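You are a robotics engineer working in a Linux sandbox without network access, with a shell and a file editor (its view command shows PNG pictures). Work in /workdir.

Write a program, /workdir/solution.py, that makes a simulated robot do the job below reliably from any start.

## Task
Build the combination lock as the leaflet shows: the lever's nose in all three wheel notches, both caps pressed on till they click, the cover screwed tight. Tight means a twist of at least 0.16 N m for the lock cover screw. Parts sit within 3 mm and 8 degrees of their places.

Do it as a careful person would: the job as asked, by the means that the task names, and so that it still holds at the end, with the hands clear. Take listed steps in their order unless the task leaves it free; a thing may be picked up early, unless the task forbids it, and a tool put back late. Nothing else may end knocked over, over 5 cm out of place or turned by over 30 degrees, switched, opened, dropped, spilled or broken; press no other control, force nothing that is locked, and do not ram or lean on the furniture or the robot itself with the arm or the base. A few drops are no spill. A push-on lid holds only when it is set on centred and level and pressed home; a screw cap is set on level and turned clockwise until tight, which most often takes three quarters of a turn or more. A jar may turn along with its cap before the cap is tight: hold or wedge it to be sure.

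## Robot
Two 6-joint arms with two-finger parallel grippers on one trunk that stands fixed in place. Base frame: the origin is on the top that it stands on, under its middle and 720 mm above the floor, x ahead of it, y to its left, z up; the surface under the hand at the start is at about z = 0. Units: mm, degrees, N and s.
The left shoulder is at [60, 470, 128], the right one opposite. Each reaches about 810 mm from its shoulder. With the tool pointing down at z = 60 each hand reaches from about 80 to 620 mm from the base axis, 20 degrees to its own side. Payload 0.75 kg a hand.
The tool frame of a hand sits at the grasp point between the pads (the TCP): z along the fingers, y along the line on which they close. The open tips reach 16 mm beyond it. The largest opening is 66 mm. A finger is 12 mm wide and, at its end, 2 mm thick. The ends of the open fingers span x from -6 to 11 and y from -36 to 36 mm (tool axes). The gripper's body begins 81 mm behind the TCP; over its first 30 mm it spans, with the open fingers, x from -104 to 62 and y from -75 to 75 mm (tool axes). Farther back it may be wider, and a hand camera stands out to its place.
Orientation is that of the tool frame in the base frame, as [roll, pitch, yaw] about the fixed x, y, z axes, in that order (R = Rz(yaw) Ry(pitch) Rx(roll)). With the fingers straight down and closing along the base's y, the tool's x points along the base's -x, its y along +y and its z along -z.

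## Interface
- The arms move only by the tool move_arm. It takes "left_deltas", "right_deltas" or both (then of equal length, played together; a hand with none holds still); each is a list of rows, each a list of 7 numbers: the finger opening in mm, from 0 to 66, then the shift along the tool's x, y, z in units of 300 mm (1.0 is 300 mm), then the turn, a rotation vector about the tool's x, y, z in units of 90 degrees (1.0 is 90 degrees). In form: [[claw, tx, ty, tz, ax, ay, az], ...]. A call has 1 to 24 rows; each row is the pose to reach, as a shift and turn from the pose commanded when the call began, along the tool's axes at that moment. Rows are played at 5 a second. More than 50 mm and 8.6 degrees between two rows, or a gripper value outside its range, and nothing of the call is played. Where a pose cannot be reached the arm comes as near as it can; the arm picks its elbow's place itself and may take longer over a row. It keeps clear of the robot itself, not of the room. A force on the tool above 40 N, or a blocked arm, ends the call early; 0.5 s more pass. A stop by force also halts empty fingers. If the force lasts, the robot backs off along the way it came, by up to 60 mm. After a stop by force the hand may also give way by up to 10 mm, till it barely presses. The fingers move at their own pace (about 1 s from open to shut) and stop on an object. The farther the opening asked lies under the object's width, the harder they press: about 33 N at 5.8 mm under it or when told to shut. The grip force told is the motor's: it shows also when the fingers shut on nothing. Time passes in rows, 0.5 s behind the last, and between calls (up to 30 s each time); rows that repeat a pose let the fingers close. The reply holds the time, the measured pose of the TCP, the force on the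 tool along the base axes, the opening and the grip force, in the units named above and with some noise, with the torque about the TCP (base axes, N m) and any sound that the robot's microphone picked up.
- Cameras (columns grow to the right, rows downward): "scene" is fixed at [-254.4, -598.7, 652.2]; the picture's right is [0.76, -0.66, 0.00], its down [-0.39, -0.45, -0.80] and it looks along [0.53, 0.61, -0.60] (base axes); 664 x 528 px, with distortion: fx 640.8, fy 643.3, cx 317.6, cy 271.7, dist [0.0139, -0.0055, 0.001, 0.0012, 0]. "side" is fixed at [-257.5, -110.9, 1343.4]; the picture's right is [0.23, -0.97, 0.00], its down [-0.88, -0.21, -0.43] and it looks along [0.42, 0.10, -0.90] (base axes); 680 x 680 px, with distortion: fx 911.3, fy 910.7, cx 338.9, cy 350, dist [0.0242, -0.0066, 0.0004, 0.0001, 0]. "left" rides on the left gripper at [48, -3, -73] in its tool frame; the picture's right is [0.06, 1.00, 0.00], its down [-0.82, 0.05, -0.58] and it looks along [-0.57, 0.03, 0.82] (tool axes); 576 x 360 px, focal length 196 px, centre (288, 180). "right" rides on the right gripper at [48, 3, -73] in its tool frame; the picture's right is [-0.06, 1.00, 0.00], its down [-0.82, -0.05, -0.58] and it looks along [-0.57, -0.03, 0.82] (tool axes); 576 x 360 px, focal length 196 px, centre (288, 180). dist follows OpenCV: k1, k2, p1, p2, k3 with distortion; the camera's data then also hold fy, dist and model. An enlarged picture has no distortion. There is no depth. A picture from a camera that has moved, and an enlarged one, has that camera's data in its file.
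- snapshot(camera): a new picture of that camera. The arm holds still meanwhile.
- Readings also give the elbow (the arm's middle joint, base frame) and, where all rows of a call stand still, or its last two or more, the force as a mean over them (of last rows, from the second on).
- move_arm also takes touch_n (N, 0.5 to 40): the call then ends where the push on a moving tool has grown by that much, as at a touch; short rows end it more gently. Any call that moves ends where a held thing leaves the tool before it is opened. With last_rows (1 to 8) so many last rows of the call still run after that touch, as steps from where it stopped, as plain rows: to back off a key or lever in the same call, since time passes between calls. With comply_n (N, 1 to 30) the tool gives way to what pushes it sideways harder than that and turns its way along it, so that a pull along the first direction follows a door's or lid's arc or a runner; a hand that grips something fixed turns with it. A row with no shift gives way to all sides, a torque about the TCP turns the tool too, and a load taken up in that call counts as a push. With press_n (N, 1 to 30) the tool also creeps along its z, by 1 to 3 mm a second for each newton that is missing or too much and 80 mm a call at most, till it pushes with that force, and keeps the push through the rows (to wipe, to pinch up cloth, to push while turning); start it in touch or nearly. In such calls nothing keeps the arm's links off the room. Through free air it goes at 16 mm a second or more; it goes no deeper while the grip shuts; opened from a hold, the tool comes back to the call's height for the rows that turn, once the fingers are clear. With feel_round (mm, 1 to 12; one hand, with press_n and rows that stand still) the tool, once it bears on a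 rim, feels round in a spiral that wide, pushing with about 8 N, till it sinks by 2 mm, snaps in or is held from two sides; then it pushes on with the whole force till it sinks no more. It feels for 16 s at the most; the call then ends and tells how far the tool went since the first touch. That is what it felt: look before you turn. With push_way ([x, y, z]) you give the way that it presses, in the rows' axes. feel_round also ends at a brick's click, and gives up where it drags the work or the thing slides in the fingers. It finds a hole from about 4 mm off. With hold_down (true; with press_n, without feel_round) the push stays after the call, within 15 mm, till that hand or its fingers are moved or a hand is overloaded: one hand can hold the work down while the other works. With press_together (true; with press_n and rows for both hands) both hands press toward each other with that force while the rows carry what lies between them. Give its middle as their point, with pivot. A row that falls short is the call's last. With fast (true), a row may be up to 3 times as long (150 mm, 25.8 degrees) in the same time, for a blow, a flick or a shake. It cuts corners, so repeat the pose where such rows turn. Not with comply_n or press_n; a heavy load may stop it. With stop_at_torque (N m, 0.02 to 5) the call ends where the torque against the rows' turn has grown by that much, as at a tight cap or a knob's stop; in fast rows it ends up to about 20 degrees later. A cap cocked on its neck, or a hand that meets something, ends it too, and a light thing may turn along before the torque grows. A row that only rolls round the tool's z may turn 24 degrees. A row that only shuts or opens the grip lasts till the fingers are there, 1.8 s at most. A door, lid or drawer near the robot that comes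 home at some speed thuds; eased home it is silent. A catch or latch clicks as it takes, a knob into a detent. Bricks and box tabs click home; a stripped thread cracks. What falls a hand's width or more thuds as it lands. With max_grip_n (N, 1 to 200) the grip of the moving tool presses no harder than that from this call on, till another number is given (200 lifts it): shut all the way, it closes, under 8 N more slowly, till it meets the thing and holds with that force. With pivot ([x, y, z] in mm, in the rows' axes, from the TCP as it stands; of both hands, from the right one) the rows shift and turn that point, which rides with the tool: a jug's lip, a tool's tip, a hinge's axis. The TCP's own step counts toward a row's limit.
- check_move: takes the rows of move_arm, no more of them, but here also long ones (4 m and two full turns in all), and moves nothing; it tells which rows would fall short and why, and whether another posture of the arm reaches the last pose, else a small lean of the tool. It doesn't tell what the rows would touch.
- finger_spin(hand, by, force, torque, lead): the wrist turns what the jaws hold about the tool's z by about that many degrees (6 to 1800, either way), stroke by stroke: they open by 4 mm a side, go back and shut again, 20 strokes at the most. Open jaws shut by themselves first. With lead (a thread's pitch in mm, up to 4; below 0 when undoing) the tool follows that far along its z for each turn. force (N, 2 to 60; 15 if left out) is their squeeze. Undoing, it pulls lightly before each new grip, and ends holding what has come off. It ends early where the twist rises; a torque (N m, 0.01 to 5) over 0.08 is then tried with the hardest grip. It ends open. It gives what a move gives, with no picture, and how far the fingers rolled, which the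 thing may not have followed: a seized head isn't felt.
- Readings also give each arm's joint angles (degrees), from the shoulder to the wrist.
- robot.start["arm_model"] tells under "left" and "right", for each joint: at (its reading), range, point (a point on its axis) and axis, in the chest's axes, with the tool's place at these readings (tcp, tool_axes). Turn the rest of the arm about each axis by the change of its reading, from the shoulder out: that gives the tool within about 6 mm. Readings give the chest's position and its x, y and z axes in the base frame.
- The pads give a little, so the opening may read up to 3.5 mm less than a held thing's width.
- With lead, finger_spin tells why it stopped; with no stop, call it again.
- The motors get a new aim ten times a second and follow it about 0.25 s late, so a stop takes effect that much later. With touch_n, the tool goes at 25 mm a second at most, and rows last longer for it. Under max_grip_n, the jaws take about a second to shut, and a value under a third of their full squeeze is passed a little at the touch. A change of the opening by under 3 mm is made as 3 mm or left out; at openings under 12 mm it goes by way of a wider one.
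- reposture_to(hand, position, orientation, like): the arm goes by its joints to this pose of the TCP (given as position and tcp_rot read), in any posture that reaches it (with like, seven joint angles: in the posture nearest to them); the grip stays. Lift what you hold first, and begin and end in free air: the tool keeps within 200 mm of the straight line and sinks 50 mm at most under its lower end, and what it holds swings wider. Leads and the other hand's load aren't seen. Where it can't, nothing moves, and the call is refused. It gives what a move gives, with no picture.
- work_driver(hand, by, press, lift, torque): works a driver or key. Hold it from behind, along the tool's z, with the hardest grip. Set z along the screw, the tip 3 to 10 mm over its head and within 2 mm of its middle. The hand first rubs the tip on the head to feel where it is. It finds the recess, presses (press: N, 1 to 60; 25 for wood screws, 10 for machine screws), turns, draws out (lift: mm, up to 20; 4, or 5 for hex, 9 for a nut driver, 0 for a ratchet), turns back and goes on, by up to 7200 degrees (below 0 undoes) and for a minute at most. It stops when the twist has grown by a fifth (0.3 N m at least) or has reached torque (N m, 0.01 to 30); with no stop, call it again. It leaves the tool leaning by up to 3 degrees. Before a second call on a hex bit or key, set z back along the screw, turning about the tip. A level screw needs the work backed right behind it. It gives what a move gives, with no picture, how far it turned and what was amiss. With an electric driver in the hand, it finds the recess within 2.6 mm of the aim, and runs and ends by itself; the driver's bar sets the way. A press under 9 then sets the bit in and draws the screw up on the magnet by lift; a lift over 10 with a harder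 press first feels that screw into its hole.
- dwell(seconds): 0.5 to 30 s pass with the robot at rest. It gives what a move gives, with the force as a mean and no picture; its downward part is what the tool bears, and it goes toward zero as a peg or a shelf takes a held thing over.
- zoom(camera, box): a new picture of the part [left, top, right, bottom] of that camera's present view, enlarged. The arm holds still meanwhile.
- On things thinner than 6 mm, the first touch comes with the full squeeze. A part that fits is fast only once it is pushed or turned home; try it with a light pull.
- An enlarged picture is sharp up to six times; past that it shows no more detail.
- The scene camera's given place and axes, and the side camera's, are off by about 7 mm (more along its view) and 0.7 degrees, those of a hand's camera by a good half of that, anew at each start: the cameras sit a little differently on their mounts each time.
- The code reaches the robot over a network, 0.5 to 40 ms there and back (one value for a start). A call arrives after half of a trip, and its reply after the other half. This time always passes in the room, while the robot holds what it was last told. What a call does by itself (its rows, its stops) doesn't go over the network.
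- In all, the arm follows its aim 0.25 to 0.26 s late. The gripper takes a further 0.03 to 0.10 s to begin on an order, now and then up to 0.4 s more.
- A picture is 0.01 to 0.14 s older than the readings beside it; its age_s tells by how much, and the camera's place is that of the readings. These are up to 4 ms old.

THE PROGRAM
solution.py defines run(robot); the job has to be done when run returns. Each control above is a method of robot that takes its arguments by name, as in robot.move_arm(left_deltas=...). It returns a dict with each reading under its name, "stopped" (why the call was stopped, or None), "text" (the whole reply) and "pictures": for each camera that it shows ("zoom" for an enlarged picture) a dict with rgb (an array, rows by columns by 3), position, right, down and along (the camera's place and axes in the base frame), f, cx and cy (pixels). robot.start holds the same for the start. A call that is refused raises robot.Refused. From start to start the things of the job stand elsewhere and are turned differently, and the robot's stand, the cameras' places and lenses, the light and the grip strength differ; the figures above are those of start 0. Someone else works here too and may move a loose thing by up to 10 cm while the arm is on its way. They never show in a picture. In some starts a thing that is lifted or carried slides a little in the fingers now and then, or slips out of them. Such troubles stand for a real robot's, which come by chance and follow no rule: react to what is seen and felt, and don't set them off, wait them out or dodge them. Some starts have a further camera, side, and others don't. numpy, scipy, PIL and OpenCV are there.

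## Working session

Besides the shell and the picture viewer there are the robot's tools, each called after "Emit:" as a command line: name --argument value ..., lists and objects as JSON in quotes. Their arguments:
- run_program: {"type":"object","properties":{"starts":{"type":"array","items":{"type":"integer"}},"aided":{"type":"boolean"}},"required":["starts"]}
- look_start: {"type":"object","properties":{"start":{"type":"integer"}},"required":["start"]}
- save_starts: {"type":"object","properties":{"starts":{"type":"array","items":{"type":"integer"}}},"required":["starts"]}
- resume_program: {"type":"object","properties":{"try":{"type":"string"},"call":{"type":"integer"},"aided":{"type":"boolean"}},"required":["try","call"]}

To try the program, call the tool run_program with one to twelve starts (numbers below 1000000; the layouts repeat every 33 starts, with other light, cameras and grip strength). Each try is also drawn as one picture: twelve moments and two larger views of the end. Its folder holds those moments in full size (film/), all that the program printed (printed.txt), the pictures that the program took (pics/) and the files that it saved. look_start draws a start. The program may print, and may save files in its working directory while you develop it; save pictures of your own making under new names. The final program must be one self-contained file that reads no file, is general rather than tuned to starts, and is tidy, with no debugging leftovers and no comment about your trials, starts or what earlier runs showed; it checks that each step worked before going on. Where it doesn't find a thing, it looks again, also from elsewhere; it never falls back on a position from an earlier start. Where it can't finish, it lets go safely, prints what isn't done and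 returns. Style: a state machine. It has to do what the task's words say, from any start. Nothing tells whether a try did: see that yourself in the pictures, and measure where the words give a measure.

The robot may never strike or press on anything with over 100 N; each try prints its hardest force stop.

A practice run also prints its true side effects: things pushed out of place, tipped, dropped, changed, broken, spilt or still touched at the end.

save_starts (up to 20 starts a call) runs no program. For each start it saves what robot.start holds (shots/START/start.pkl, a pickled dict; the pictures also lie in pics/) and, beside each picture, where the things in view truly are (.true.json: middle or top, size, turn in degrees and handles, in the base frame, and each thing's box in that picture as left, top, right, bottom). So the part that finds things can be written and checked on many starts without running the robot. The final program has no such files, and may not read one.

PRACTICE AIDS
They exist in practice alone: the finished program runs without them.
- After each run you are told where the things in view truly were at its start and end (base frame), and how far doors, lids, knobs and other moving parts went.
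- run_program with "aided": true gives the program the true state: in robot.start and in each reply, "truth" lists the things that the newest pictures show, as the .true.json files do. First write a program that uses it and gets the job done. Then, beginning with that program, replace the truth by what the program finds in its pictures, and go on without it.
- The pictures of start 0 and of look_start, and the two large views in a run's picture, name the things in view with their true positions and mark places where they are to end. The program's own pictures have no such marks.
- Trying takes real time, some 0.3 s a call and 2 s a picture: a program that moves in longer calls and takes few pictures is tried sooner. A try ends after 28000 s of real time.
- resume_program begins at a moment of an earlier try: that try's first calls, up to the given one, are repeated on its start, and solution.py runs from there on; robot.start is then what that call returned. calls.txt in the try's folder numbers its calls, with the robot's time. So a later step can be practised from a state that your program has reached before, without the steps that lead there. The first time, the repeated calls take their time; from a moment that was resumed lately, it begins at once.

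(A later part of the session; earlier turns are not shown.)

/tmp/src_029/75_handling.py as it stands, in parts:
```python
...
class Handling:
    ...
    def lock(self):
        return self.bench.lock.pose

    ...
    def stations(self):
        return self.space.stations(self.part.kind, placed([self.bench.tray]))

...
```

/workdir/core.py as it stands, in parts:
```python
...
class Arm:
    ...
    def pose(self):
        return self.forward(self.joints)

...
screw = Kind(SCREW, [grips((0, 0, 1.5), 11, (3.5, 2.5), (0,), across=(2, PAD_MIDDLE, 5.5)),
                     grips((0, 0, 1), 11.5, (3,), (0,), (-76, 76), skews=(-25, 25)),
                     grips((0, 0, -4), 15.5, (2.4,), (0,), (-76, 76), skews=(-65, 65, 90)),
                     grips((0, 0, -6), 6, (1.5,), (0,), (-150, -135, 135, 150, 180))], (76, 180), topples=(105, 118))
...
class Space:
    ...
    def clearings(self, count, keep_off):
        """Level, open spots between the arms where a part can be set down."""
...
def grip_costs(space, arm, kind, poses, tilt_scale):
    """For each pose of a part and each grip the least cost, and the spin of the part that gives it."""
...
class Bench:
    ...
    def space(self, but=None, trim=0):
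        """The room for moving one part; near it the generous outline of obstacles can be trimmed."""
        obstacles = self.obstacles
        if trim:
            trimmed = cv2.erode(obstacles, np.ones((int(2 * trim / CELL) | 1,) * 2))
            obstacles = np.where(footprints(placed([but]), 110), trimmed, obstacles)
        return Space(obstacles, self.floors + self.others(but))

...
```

```bash
cd /workdir && cat src/70_bench.py
```

```text
# ---------------------------------------------------------------- the survey of the bench

SURVEY_ROWS = {'left': (80, 230, 380, 540), 'right': (-40, -180, -310)}
SURVEY_COLUMNS = (90, 270, 450), (130, 340, 490)
SURVEY_BOX = np.array([0.25, 0, 0.75, 0.5])     # the part of the picture above the fingers
BENCH_LOW, BENCH_HIGH = (-0.11, -0.16, -0.75), (0.13, 0.16, 0.5)
HOLLOW_KINDS, PEGGED_KINDS = (post_cap, lever_cap, plunger), (wheel, spacer, disc)
LEANS = [rot(Z, way) @ rot(Y, lean) @ rot(Z, -way) for lean, step in ((18, 60), (36, 36)) for way in range(0, 360, step)]
PEG_SHOULDER, BACK_ROW, REACH, TALLEST, WALL = 18.0, 440, 600, 104.0, 1000.0


def survey_postures(arm, lap):
    """Joints from which a hand's camera sees the bench from many sides; each lap gives other ones."""
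    rows = SURVEY_ROWS[arm.side]
    spots = [(x, y) for columns, order in zip(SURVEY_COLUMNS, (rows, rows[::-1]))
             for row, y in enumerate(order) for x in columns[::1 - 2 * (row % 2)]]
    for k, spot in enumerate(spots, 31 * lap):
        tools, way, slant = camera_poses(arm, spot, 320)
        joints = np.nan_to_num(arm.inverse(tools), nan=999)
        hand = apply(tools, hand_points(WIDE_OPEN)[::3])
        safe = (np.all((joints > JOINT_LOW) & (joints < JOINT_HIGH), -1) & (arm.frames(joints)[0][:, Y, 3] < 490)
                & np.all((hand > (20, -600, 140)) & (hand < (560, 490, 600)), (1, 2))
                & (norm(tools[:, :2, 3], axis=1) > 175) & (norm(hand[..., :2], axis=-1).min(1) > 70))
        cost = (abs(joints[:, 5] - 130 * np.sin(0.9 * k)) / 30 + abs(wrap(way - 137.5 * k)) / 60
                + abs(slant - (24 if k % 3 else 10)) / 10)
        if safe.any():
            yield joints[np.argmin(np.where(safe, cost, np.inf))]


def parking(arm):
    return shift(380, -370 * arm.sign, 230) @ rot(Z, 25 * arm.sign) @ DOWN


def silhouette(view, things, grow):
    """The pixels that (shape, pose) pairs cover."""
    mask = np.zeros(view.size[::-1], np.uint8)
    for shape, pose in things:
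        for solid in shape.solids:
            pixels, depth = view.project(apply(pose, solid))
            if depth.min() > 10:
                cv2.fillConvexPoly(mask, cv2.convexHull(np.rint(pixels).astype(np.int32)), 1)
    return cv2.dilate(mask, np.ones((2 * grow + 1, 2 * grow + 1)))


def open_pixels(view):
    return 1 - silhouette(view, [view.fingers], 3)


def mosaic(views, height):
    """The median of all views laid onto the map at a height; NaN where under two see it."""
    layers = np.full((*MAP_SHAPE, 3, len(views)), 255, np.uint8)
    count = np.zeros(MAP_SHAPE, int)
    for k, view in enumerate(views):
        laid = view.from_above(np.dstack([view.rgb, 255 * open_pixels(view)]), MAP_CORNER, CELL, MAP_SHAPE, height)
        seen = laid[..., 3] == 255
        layers[seen, :, k] = laid[seen, :3]
        count += seen
    layers.sort(kind='stable')
    middle = [np.take_along_axis(layers, index[..., None, None], 3)[..., 0] for index in ((count - 1) // 2, count // 2)]
    return np.where(count[..., None] >= 2, np.mean(middle, 0, np.float32), np.nan)


def tint(rgb, white):
    red, green, blue = np.moveaxis(np.log((rgb + 4) / (white + 4), dtype=np.float32), -1, 0)
    return np.stack([red - green, blue - green, green], -1)


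def like_bench(tints):
    return np.all((tints > BENCH_LOW) & (tints < BENCH_HIGH), -1)


def bar(reach, turn):
    ends = np.rint(reach * (1 + np.outer((-1, 1), rot(Z, turn)[:2, X]))).astype(int).tolist()
    return cv2.line(np.zeros((2 * reach + 1, 2 * reach + 1), np.uint8), *ends, 1)


@lru_cache(maxsize=48)
def edge_maps(view, level):
    """The strength of edges in a picture, 0 to 255, for eight directions of their normal."""
    right, down = (cv2.Sobel(log_picture(view, level), -1, *order, scale=0.25) for order in ((1, 0), (0, 1)))
    turns = rot(Z, 22.5 * np.arange(8))[:, :2, X].tolist()
    return np.array([255 * edge_strength(cos * right + sin * down, cos * down - sin * right)
                     for cos, sin in turns], np.uint8)


def best_views(views, point, others, count):
    """The nearest views that show a point."""
    def shows(view):
        return view.inside(view.project(point)[0], 6) and not any(
            shape.hides(apply(inv(pose), [point]), apply(inv(pose), view.eye), 0)[0]
            for shape, pose in [*others, view.fingers])
    return sorted(filter(shows, views), key=lambda view: norm(view.eye - point) / view.focal)[:count]


def search(shape, attitudes, spot, floors, views, others):
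    """For each attitude of a shape, the pose near a spot in which its edges match the views best."""
    span, trials = shape.grain * np.arange(-6, 7), []
    for levels, attitude in product(np.split(floors, np.flatnonzero(np.diff((floors + 1) // 22)) + 1), attitudes):
        offsets, pose = np.transpose(grid(span, span, levels - levels.mean())), shift(*spot, levels.mean()) @ attitude
        middle, total, count = apply(pose, shape.middle), np.zeros(len(offsets)), 0
        for view in views:
            _, pixels, normals, scale = seen_edges(shape, pose, view, others)
            if len(pixels) > 6:
                level = int(np.clip(np.log2(shape.grain * scale.mean()), 0, 4))
                maps, few = edge_maps(view, level), slice(None, None, len(pixels) // 80 + 1)
                moved = pixels[few, None] + view.project(middle + offsets)[0] - view.project(middle)[0]
                column, row = np.clip(np.rint(moved / 2 ** level), 0, np.array(maps.shape[:0:-1]) - 1).astype(int).T
                total += maps[np.rint(heading(normals[few]) / 22.5).astype(int) % 8, row, column].sum(1) / 255
                count += len(moved)
        trials.append(Fit(shift(*offsets[total.argmax()]) @ pose, total.max() / (count + 20), count))
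    trials.sort(key=lambda trial: -trial.score)
    starts = []
    for trial in trials:
        if trial.score > max(0.8 * trials[0].score, 0.2) and len(starts) < 4 and all(
                norm(pose_step(inv(pose) @ trial.pose) / [8, 8, 8, 20, 20, 20]) > 1 for pose in starts):
            starts.append(trial.pose)
    return starts


def merit(part, found, views, others, white):
    """The score of a fit, lessened if what it covers has another hue than the part."""
    shape = part.shape
    if not found.score or shape.radius > 60:
        return found.score
    points = apply(found.pose, shape.middle + 0.75 * (shape.skin - shape.middle))
    colours = [sample(view.rgb, view.project(points)[0])
               for view in best_views(views, apply(found.pose, shape.middle), others, 7) or views]
    hue = np.median(tint(np.vstack(colours).astype(np.float32), white), 0)[:2]
    note('    hue', part.name, hue, round(found.score, 2)) if len(views) < 4 else None #dev
    return found.score * np.exp(-(max(norm(hue - part.colour[:2]) - 0.2, 0) / 0.12) ** 2)


def lettering(pose, views):
    """How much of the cover's yellow lettering shows where it should be."""
    points = apply(pose, np.transpose(grid(range(28, 50), range(8, 16), [62])))
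    colours = [sample(log_picture(view, 0), view.project(points)[0]) for view in views
               if view.inside(view.project(points)[0]).all()]
    return np.median([np.std(colour[:, 0] - colour[:, 1]) for colour in colours] or [0])


def hollowness(shape, pose, views, others):
    """Above zero if a part's bore shows where it should be, below zero if it shows at the other end."""
    around = np.c_[rot(Z, np.arange(0, 360, 30))[:, :2, X], np.zeros(12)]
    votes = [0.0]
    for view, (height, sign) in product(views, ((-0.6, 1), (2 * shape.middle[Z] + 0.6, -1))):
        centre = apply(pose, (0, 0, height))
        facing = -sign * pose[:3, Z] @ unit(view.eye - centre)
        if facing > 0.3 and best_views([view], centre, others, 1):
            bore, rim = (np.median(sample(log_picture(view, 0), view.project(
                apply(pose, share * shape.breadth * around + (0, 0, height)))[0]).max(-1)) for share in (0.12, 0.39))
            votes.append(sign * facing * (rim - bore - 0.35))
    return sum(votes)


def find_notch(pose, view, others):
    """A wheel's pose, turned to where its notch shows best."""
    def clarity(turned):
        _, pixels, normals, scale = seen_edges(NOTCH, turned, view, others)
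        return find_edges(view, pixels, normals, np.hypot(0.6 * scale, 0.8))[1].mean() if len(pixels) > 12 else 0

    turned = max(pose @ rot(Z, np.arange(0, 360, 3)), key=clarity)
    return turned if clarity(turned) > 1.25 * clarity(pose) > 0 else pose


def examine(kind, spot, floor, views, others, leans=()):
    """The best pose of a thing near a spot, on a floor given as a height map.

    Where the floor is uneven the thing may lean; `leans` are the turns from which that is tried.
    """
    shape = kind.shape
    under, around = (np.unique(floor[map_cells(spot + np.transpose(grid(span, span)))]) - 0.3
                     for span in ((-8, 8), shape.radius * np.linspace(-1, 1, 7)))
    if kind in PEGGED_KINDS and under.max() > 0:
        under = np.union1d(under, PEG_SHOULDER - 0.3)
    middle = np.r_[spot, under.max() + apply(kind.rests[0], shape.middle)[Z] + 2]
    others = [(other, pose) for other, pose in others
              if norm(apply(pose, other.middle) - middle) < other.radius + shape.radius + 40]
    views = best_views(views, middle, others, 7)

    def refine(pose, reach, tilt=0.1, lift=0.7):
        found = fit(shape, pose, views, (reach, reach, lift, tilt, tilt, 8), reach, others=others)
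        return found if found.seen > 60 else Fit(pose)

    def best(fits):
        return max(fits, key=lambda found: found.score, default=Fit(None))

    attitudes = kind.attitudes(min(15, 120 * shape.grain / shape.radius))
    found = best(refine(pose, 1.2 * shape.grain) for pose in search(shape, attitudes, spot, under, views, others))
    if len(views) < 2 or not (found.score or leans):
        return Fit(None)
    if len(around) > 1 and found.score < 0.65:
        attitudes = [kind.grounded(lean @ attitude) for lean in leans for attitude in attitudes]
        starts = search(shape, attitudes, spot, np.arange(around[0], under[-1] + 6, 4), views, others)
        leaning = best(refine(refine(pose, 3.5, 12, 4).pose, 2.0, 8, 3) for pose in [found.pose] * bool(found.score) + starts)
        if leaning.score > found.score + 0.05:
            found = leaning
    if found.score and kind is cover:
        return refine(max((found.pose, found.pose @ rot(Z, 180)), key=lambda pose: lettering(pose, views)), 3)
    if found.score and kind in HOLLOW_KINDS and abs(found.pose[Z, Z]) > 0.9 and hollowness(shape, found.pose, views, others) < 0:
        return refine(found.pose @ shape.flip, 1.0)
    return found


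class Survey:
    """Pictures of the whole bench, and what can be found in them."""

    def __init__(self, views):
        self.views, self.examined, self.mosaics = views, {}, {}
        near = mosaic(views, 5)[map_cells(np.transpose(grid(range(30, 480, 6), range(-250, 450, 6))))]
        hues = tint(near, np.ones(3))[:, :2]
        self.white = np.median(near[norm(hues - np.nanmedian(hues, 0), axis=1) < 0.1], 0)

    def tints(self, height):
        """The map's colours at a height; zero where they are not known."""
        if height not in self.mosaics:
            self.mosaics[height] = np.nan_to_num(tint(mosaic(self.views, height), self.white))
        return self.mosaics[height]

    def verdicts(self, view, known):
        """For each pixel, as three masks, whether it shows the bench top, a known thing or something else."""
        colour = tint(cv2.GaussianBlur(view.rgb, (0, 0), 1.5).astype(np.float32), self.white)
        bench = cv2.erode(like_bench(colour).astype(np.uint8), np.ones((3, 3)))
        thing = silhouette(view, known, 2)
        return np.dstack([bench & ~thing, thing, ~bench & ~thing]) & open_pixels(view)[..., None]

    def votes(self, masks, level):
        laid = [view.from_above(mask, MAP_CORNER, CELL, MAP_SHAPE, level) for view, mask in zip(self.views, masks)]
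        return np.moveaxis(sum(laid), -1, 0)

    @cached_property
    def leaflet(self):
        """A height map of the leaflet, which leans back from its white lower margin."""
        white = np.clip(self.tints(5)[..., 2], 0, 0.8) * (norm(self.tints(5)[..., :2], axis=-1) < 0.2)
        x, y, turn = grid(range(BACK_ROW, 620, 4), range(-200, 500, 15), np.arange(-9, 10, 1.5))
        poses, margin = shift(x, y) @ rot(Z, turn), np.transpose(grid([4], range(-210, 211, 14), [0]))
        on, before = (white[map_cells(apply(poses, margin - (back, 0, 0)))].mean(1) for back in (0, 9))
        return draw_solids([(LEAFLET, poses[np.argmax(2 * on - before)])])

    def obstacles(self, known):
        """A height map of what stands on the bench besides the known things: all that no view sees through.

        The bench's left edge is taken for a wall.
        """
        masks = [self.verdicts(view, known) for view in self.views]
        bench, thing, other = self.votes(masks, 0)
        labels = ndimage.label(reshaped((bench + thing > 0) & (other <= 2 * bench), cv2.MORPH_OPEN, 4, 4))[0]
        taken = (labels != np.bincount(labels[labels > 0]).argmax()) & (footprints(known, 6) == 0)
        solid = reshaped(taken, cv2.MORPH_OPEN, 32, 32)
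        for view, mask in zip(self.views, masks):
            mask[..., 0] &= cv2.warpPerspective(1 - solid, view.homography(MAP_CORNER, CELL, 0), view.size)
        height = np.full(MAP_SHAPE, TALLEST, np.float32)
        for level in (90, 75, 62, 50, 35, 20):
            bench, _, other = self.votes(masks, level)
            height[(reshaped((bench >= 2) | (bench > other), cv2.MORPH_OPEN, 8, 8) > 0) & (height > level)] = level
        height = np.where(self.leaflet > 0, self.leaflet, solid * cv2.dilate(solid * height, np.ones((9, 9))))
        (near, far), (left, _) = map_cells(np.array([[220, 420], [BACK_ROW, 420]]))
        height[:, left + int(np.median(np.c_[solid[near:far, left:], np.ones(far - near)].argmax(1))):] = WALL
        return height

    def blobs(self, part, heights, taken, known):
        """Spots where a patch of the part's colour and size has plain or known surroundings, and how clear each is."""
        half, reach, response = part.shape.breadth / 2 / CELL, int(1.2 * part.shape.radius / CELL) + 4, 0
        for height in heights:
            unlike = np.minimum(50 * norm((self.tints(height) - part.colour) * (3, 3, 1), axis=-1) + 10, 255)
            unlike = cv2.GaussianBlur(unlike.astype(np.float32), (0, 0), 0.3 * half)
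            around = np.min([cv2.morphologyEx(unlike, cv2.MORPH_CLOSE, bar(reach, turn)) for turn in range(0, 180, 30)], 0)
            response = np.maximum(response, 1 - unlike / around)
        plain = (like_bench(self.tints(5)) & self.tints(5).any(-1) | known).astype(np.float32)
        inner, outer = (cv2.boxFilter(plain, -1, (size, size), normalize=False) for size in (2 * reach + 1, 2 * reach + 21))
        response = response * ((outer - inner) / ((2 * reach + 21) ** 2 - (2 * reach + 1) ** 2)) ** 2
        peaks = np.argwhere((response == ndimage.maximum_filter(response, int(2 * half))) & (response > 0.04) & ~taken)
        for peak in sorted(map(tuple, peaks), key=lambda peak: -response[peak]):
            if not taken[peak]:
                labels = ndimage.label(response >= 0.5 * response[peak])[0]
                blob = labels == labels[peak]
                taken = taken | blob
                yield MAP_CORNER + CELL * np.argwhere(blob).mean(0), response[peak]

    def find(self, part, floors, others, barred=0, heights=(5, 15, 24)):
        """Look for a part on the bench or on `floors`; sets its pose, if one fits, and adds to its leads."""
        floor = draw_solids(floors)
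        beside = [(shape, pose) for shape, pose in others if not any(pose is place for _, place in floors)]
        taken = footprints([robot_body(), *beside], 3) + barred > 0
        taken[:map_cells(np.zeros(2))[X]] = taken[map_cells(np.full(2, REACH))[X]:] = True
        known = (footprints(others + floors, 10) > 0) | (part.shape.radius > 50)
        best, leads = 0.22, []
        self.log = [] #dev
        for spot, clarity in islice(self.blobs(part, (60,) if part.kind is cover else heights, taken, known), 10):
            key = part.kind, *np.rint(spot), len(floors)
            if key not in self.examined:
                self.examined[key] = examine(part.kind, spot, floor, self.views, others)
            found = self.examined[key]
            score = merit(part, found, self.views, others, self.white)
            self.log.append((spot, clarity, score, found.pose)) #dev
            leads.append((score + clarity, spot))
            if score > best and not taken[map_cells(apply(found.pose, part.shape.middle))]:
                best, part.pose = score, found.pose
            if best > (0.42 if part.kind is screw else 0.5):
                break
        part.leads += [spot for promise, spot in sorted(leads, key=lambda lead: -lead[0])[:4] if promise > 0.3]
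        note('FOUND', part.name, [(*s.round().astype(int).tolist(), round(float(l), 2), round(float(c), 2)) for s, l, c, p in self.log], None if part.pose is None else pose_step(part.pose)) #dev


class Bench:
    """What is known of the things on the bench."""

    def __init__(self):
        self.lock, self.driver = Part('lock base', base, BRONZE), Part('screwdriver', driver, RED)
        self.board, self.tray = Part('board', board, WOOD), Part('tray', tray, WOOD)
        self.parts, self.pegs = leaflet(), []
        self.obstacles = np.zeros(MAP_SHAPE, np.float32)
        self.white = None   # the colour of the bench top

    @property
    def floors(self):
        return placed([self.board, self.tray]) + self.pegs

    @property
    def assembly(self):
        return placed([self.lock, *(part for part in self.parts if part.fitted)])

    @property
    def loose(self):
        return [part for part in (self.driver, *self.parts) if not part.fitted]

    def others(self, but=None):
        return self.assembly + placed([part for part in self.loose if part is not but])

    def space(self, but=None, trim=0):
        """The room for moving one part; near it the generous outline of obstacles can be trimmed."""
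        obstacles = self.obstacles
        if trim:
            trimmed = cv2.erode(obstacles, np.ones((int(2 * trim / CELL) | 1,) * 2))
            obstacles = np.where(footprints(placed([but]), 110), trimmed, obstacles)
        return Space(obstacles, self.floors + self.others(but))

    def place_lock(self, pose):
        self.lock.pose = pose
        for part in self.parts:
            if part.fitted:
                part.pose = pose @ part.seat

    def confirm(self, thing, views, least=0.42):
        """Keep a thing's pose, corrected, only if the views show it there."""
        if thing.pose is not None:
            others = self.others(thing)
            views = best_views(views, thing.middle, [], 8)
            found = fit(thing.shape, thing.pose, views, (3, 3, 0.7, 0.1, 0.1, 2), 3, others=others)
            thing.pose = found.pose if merit(thing, found, views, others, self.white) > least else None

    def take_stock(self, survey):
        """Find all things, the broadest first and strays on top of others last, and map what else stands about."""
        searched_before, self.white = self.white is not None, survey.white
        self.confirm(self.lock, survey.views, 0.3)
        if self.lock.pose is None:
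            survey.find(self.lock, [], [], survey.leaflet)
        if self.lock.pose is None:
            raise Trouble('the lock base is not to be seen')
        self.place_lock(self.lock.pose)
        for thing in self.board, self.tray, *self.loose:
            self.confirm(thing, survey.views)
            thing.leads = []
        for floor in self.board, self.tray:
            if floor.pose is None:
                survey.find(floor, [], self.assembly + self.floors, survey.leaflet)

        def missing():
            return sorted((part for part in self.loose if part.pose is None), key=lambda part: -part.shape.breadth)

        for part in missing():
            if part.shape.breadth > 30:
                survey.find(part, self.floors, self.others(), survey.leaflet)
        self.obstacles = survey.obstacles(self.floors + self.others())
        for part in missing():
            if part.shape.breadth <= 30:
                survey.find(part, self.floors, self.others(), self.obstacles)
        for part in missing() if searched_before else ():
            twins = placed([twin for twin in self.loose if (twin.kind, twin.colour) == (part.kind, part.colour)])
            survey.find(part, self.floors + self.others(), self.others(), survey.leaflet + footprints(twins, 3), (28, 45, 90))
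        self.pegs = self.pegs or [(PEG, shift(*part.middle[:2])) for part in self.loose
                                  if part.kind in PEGGED_KINDS and part.pose is not None]

    def identify(self, part, spot, views):
        """Tell from near views whether a part lies at a spot, and how."""
        for other in self.loose:
            if other.pose is not None and norm(other.middle[:2] - spot) < 12:
                other.leads.insert(0, other.middle[:2])
                self.confirm(other, views, 1 if (other.kind, other.colour) == (part.kind, part.colour) else 0.42)
        others = self.others()
        found = examine(part.kind, spot, draw_solids(self.floors + others), views, others, LEANS)
        note('CLOSER', part.name, spot.round(), len(views), round(found.score, 2), found.pose is not None and pose_step(found.pose)) #dev
        if merit(part, found, views, others, self.white) > 0.42:
            part.pose = found.pose
            self.obstacles[footprints(placed([part]), part.shape.breadth / 5) > 0] = 0
        return part.pose is not None


def placed(things):
    return [(thing.shape, thing.pose) for thing in things if thing.pose is not None]
```

View /workdir/runs/029_start3/film.png

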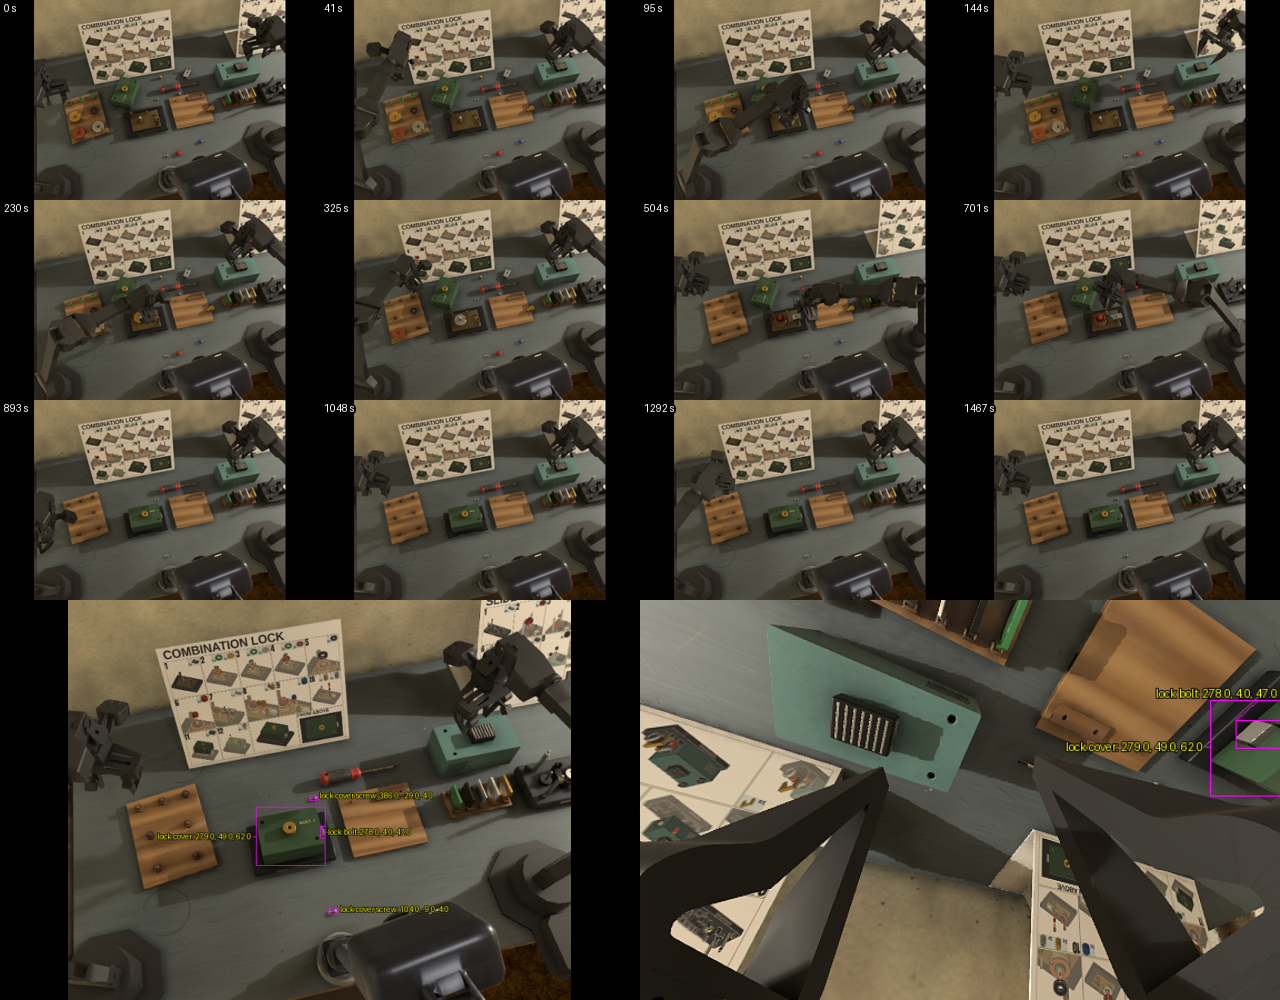

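```bash
cd /workdir && cat src/75_handling.py; cat > /tmp/a1.py <<'E'
from dev.ctx import *
R=Run('029_start3'); job=R.job(436); print(R.states[-12:])
part=job.part; B=job.bench
print(part.name, part.pose.round(2))
sp=B.space(part); job.space=sp
st=job.stations(); print(len(st), sp.clearings(4,[]))
for arm in job.arms:
    c,s=grip_costs(sp,arm,screw,part.pose[None],35)
    print(arm.side, np.isfinite(c).sum(), c.min())
    g=np.flatnonzero(np.isfinite(c[0])); print([(int(k),screw.widths[k],round(c[0,k],1)) for k in g])
    c,s=grip_costs(sp,arm,screw,(job.lock@part.target)[None],14)
    g=np.flatnonzero(np.isfinite(c[0])); print('seat',len(g))
H=sp.height; im=np.clip(H*2.4,0,255).astype('uint8')[::-1,::-1]
cv2.imwrite('/tmp/h.png',im)
E
./py -W ignore /tmp/a1.py
```

```text
# ---------------------------------------------------------------- motions and sightings that the states share

LOW_WAYS, HIGH_WAYS = (0, 70, 110, 150, 190, 230, 270, 310), (130, 190, 230, 70, 0)
WIGGLES = [(3, 0, 0), (-3, 0, 0), (0, 1.5, 0), (0, -1.5, 0), (0, 0, 1.5), (0, 0, -1.5),
           (6, 0, 0), (-6, 0, 0), (0, 0, 0)]
STAR = np.vstack([np.eye(3), -np.eye(3)])


def look(arm, shape, pose, margin):
    """A picture that is enlarged round a thing."""
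    return take_view(arm, (apply(pose, shape.corners)[:, None] + margin * STAR).reshape(-1, 3))


def likeliest(fits):
    """The first of some fits, unless another is clearly better."""
    return max(fits, key=lambda found: found.score + 0.03 * (found is fits[0]))


class Handling:
    """The arms, the bench and the part in hand."""

    def __init__(self, robot):
        self.link = Link(robot)
        self.arms = Arm(self.link, 'left'), Arm(self.link, 'right')
        self.bench = Bench()
        self.space = self.bench.space()
        self.part = self.move = None
        self.gripped = self.held = None     # the part's pose on the tool, as taken and as last seen
        self.seat = None                    # its place in the lock, turned the way it is held
        self.nudge = np.zeros(2)

    @property
    def arm(self):
        return self.move.arm

    @property
    def lock(self):
        return self.bench.lock.pose

    @property
    def others(self):
        return self.bench.others(self.part)

    def partner(self, arm):
        return self.arms[arm is self.arms[0]]

    def travel(self, arm, T, load=None):
        """Take the hand, and the points of what it holds, to a pose by a clear way."""
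        if not arm.in_step:
            arm.regain_step()
        if load is None:
            path = self.space.route(arm, T, hand_points(arm.opening), HIGH_WAYS)
        else:
            path = self.space.route(arm, T, np.vstack([hand_points(self.move.width), load]), LOW_WAYS)
        arm.trim = np.zeros(6)
        if not arm.follow((path[:1], 25), (path[1:-1], 40), (path[-1:], 18)):
            raise Trouble('the arm was stopped on its way')

    def park(self, arm):
        if norm(arm.pose[:3, 3] - parking(arm)[:3, 3]) > 30:
            self.travel(arm, parking(arm))

    def hover(self, arm, T, opening):
        arm.opening = opening
        self.travel(arm, shift(z=14) @ T)
        arm.land(T, 1.0, tries=1)

    def rise(self, arm, height):
        T = arm.forward(arm.aim)
        if not arm.go(arm.forward(raised(arm, T, T[Z, 3] + height)), 12):
            raise Trouble('the arm was stopped while rising')

    def holding(self):
        return self.held is not None and self.arm.read('grip_width') > 2

    def check_hold(self):
        if not self.holding():
            raise Trouble(f'the {self.part.name} is not in the fingers')

    def carry(self, goal):
        self.travel(self.arm, goal @ inv(self.held), apply(self.held, self.part.shape.skin))
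        self.check_hold()

    def let_go(self):
        self.held = None
        self.arm.grip(jaw_opening(self.move.width))
        self.rise(self.arm, HOVER)

    def feel_down(self):
        """Lower what is held until it rests on something."""
        arm = self.arm
        lowest = apply(arm.pose @ self.held, self.part.shape.corners)[:, Z].min()
        for _ in range(int(lowest / 5) + 1):
            if not arm.go(shift(z=-5) @ arm.forward(arm.aim), 5) or (arm.pose - arm.forward(arm.aim))[Z, 3] > 5:
                break

    def stations(self):
        return self.space.stations(self.part.kind, placed([self.bench.tray]))

    def least_lift(self, T, most):
        """How little above a pose the fingers have room to open."""
        lifts = np.arange(0, most + 0.1, 0.5)
        free = np.isfinite(self.space.crowding(shift(z=lifts - 0.8) @ T, hand_points(jaw_opening(self.move.width))))
        return lifts[free.argmax()] if free.any() else most

    def sight_lock(self, *views):
        """Correct the lock's place by a picture from where the hand is."""
        lid = next((part for part in self.bench.parts if part.kind is cover and part.fitted), None)
        shape, place, lift = (COVER, lid.seat, 0.05) if lid else (BASE, np.eye(4), 2)
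        views = [look(self.arm, shape, self.lock @ place, 0), *views]
        others = self.others + placed([self.part])
        found = likeliest([fit(shape, self.lock @ place, views, (reach, reach, lift, 0.002, 0.002, 0.6), reach,
                               others=others, slack=0.05) for reach in (2, 6)])
        if found.seen > 100:
            if found.score < 0.3:
                raise Trouble('the lock is not where it was')
            self.bench.place_lock(found.pose @ inv(place))

    def sight_held(self):
        """Measure how the part sits in the fingers, where it may have slid down, and where the lock is."""
        part = self.part
        part.pose = self.arm.pose @ self.held
        view = look(self.arm, part.shape, part.pose, 10)
        view.gap = self.move.width + 2
        if part.kind is not cover:
            self.sight_lock(view)
        fits = [fit(part.shape, shift(z=-slid) @ view.tool @ self.gripped, [view], (1.0, 0.15, 0.6, 0.3, 1.5, 1.5), 1.5,
                    axes=view.tool) for slid in (0, 3, 6)]
        found = likeliest(fits)
        note('  HELD', pose_step(inv(view.tool) @ found.pose @ inv(self.gripped)), [round(f.score, 2) for f in fits]) #dev
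        if found.score < 0.25:
            raise Trouble(f'the {part.name} sits askew in the fingers')
        self.held = inv(view.tool) @ found.pose

    def sight_seated(self):
        """The pose of the part where it was let go in the lock, and its height over the seat."""
        part = self.part
        part.pose = self.lock @ self.seat
        view = look(self.arm, part.shape, part.pose, 10)
        if part.kind is not cover:
            self.sight_lock(view)
        seat = self.lock @ self.seat
        fits = [fit(part.shape, shift(z=high) @ seat, [view], (0.4, 0.4, 2, 1.5, 1.5, 4), 2.0, others=self.others)
                for high in (0, 4, 8)]
        found = likeliest(fits)
        note('SEATED', part.name, pose_step(inv(seat) @ found.pose), [round(f.score, 2) for f in fits]) #dev
        if found.score < 0.3:
            raise Trouble(f'the {part.name} is not in the lock')
        part.pose = found.pose
        return view, part.middle[Z] - apply(seat, part.shape.middle)[Z]

    def home(self, height=0.0):
        """The tool's pose with the held part over its seat."""
        return shift(*self.nudge, height) @ self.lock @ self.seat @ inv(self.held)

    def height(self):
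        """How far the held part is above its seat."""
        return (self.arm.pose @ self.held - self.lock @ self.seat)[Z, 3]

    def lower(self, height, beyond=0.0):
        """Lower the held part, aiming up to `beyond` deeper if it lags; tells whether it went along."""
        for deeper in np.arange(0, beyond + 1, 4):
            moved = self.arm.go(self.home(height - deeper), 3)
            note('  push', round(height, 1), int(deeper), self.arm.pose[:3, 3] - self.home(height)[:3, 3], self.arm.read('wrist_force'), self.arm.read('grip_width')) #dev
            self.check_hold()
            if not moved or self.height() < height + 3:
                return moved
        return False

    def wiggle(self, beyond):
        """Turn and shift the part a little while it is pushed down; tells whether it came free."""
        axis, stuck = self.lock @ self.seat, self.height()
        for turn, x, y in WIGGLES:
            self.arm.go(axis @ shift(x, y) @ rot(Z, turn) @ inv(axis) @ self.home(stuck - 3 - beyond), 2)
            note('  wiggle', turn, x, y, round(self.height() - stuck, 1), self.arm.read('wrist_force')) #dev
            if self.height() < stuck - 2.5:
                return True
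        return False

    def sight_driver(self, *views):
        """Measure how the screwdriver sits in the fingers; it may have slid along its axis or sagged."""
        views = [look(self.arm, DRIVER, self.arm.pose @ self.held, 10), *views]
        for view in views:
            view.gap = self.move.width + 2
        tool = views[0].tool
        pose = tool @ self.held
        found = likeliest([fit(DRIVER, pose @ shift(z=slid), views, (3, 1, 3, 1.5, 3, 1), 4, axes=tool, slack=0.05)
                           for slid in (0, -6, 6, 12, 18)])
        self.part.pose = fit(DRIVER, found.pose, views, (2, 1, 2, 1.5, 2, 1), 1, axes=tool, slack=0.05).pose
        note('  driver in hand', pose_step(inv(pose) @ self.part.pose), round(found.score, 2)) #dev
        self.held = inv(tool) @ self.part.pose

    def take_over(self, move, back):
        """Let the other hand take the screwdriver, coming at it along its fingers from `back` away."""
        giver, taker = self.arm, move.arm
        self.sight_driver()
        self.space = self.bench.space()
        self.hover(taker, self.part.pose @ move.grip @ shift(z=-back), jaw_opening(move.width) + 4)
        pose = giver.pose @ self.held
        fingers = finger_shape(round(giver.read('grip_width'), 1)), giver.pose
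        found = fit(DRIVER, pose, [look(taker, DRIVER, pose, 10)], (2, 2, 1, 1.5, 1.5, 0.01), 4, axes=pose, others=[fingers])
        note('  in giver', pose_step(inv(pose) @ found.pose), round(found.score, 2)) #dev
        grasp = found.pose @ move.grip
        reached = taker.go(grasp @ shift(z=-back), 8) and taker.go(grasp @ shift(z=-25), 8)
        taker.learn_trim(1.0)
        if not (reached and taker.go(grasp, 5) and 17 < taker.grip(0) < 36):
            taker.grip(jaw_opening(move.width) + 4)
            taker.go(grasp @ shift(z=-back), 8)
            raise Trouble('the second hand did not get hold of the screwdriver')
        giver.grip(jaw_opening(self.move.width) + 4)
        self.move, self.held, self.gripped = move, inv(move.grip), inv(move.grip)
        giver.go(giver.forward(giver.aim) @ shift(z=-100), 12)
        self.park(giver)
        self.space = self.bench.space(self.part)
        self.check_hold()

    def driving_pose(self, head):
        """The screwdriver's pose on a screw head, as upright as the arm can hold it, the wrist wound back."""
        arm = self.arm
        for lean in np.arange(0, 15, 1.0):
            poses = shift(*head) @ rot(Z, heading(head - arm.shoulder)) @ rot(Y, -lean) @ rot(Z, np.arange(0, 360, 10))
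            wound = abs(np.nan_to_num(arm.inverse(poses @ inv(self.held))[:, 5], nan=999) + 140 * arm.sign)
            pose = poses[wound.argmin()]
            if np.isfinite(self.space.posture_cost(arm, shift(z=np.array([0, 24])) @ pose @ inv(self.held))).all():
                return pose
        raise Trouble('a screw is out of reach for the screwdriver')


[369, 371, 384, 392, 394, 408, 427, 428, 436, 532, 629, 726]
screw 1 [[ -0.02   1.    -0.1  101.32]
 [ -0.24  -0.1   -0.97 -12.1 ]
 [ -0.97   0.     0.24   4.27]
 [  0.     0.     0.     1.  ]]
148 [array([130.,  10.,   0.]), array([130., -40.,   0.]), array([130.,  60.,   0.]), array([90., 90.,  0.])]
left 0 inf
[]
seat 138
right 0 inf
[]
seat 138
```

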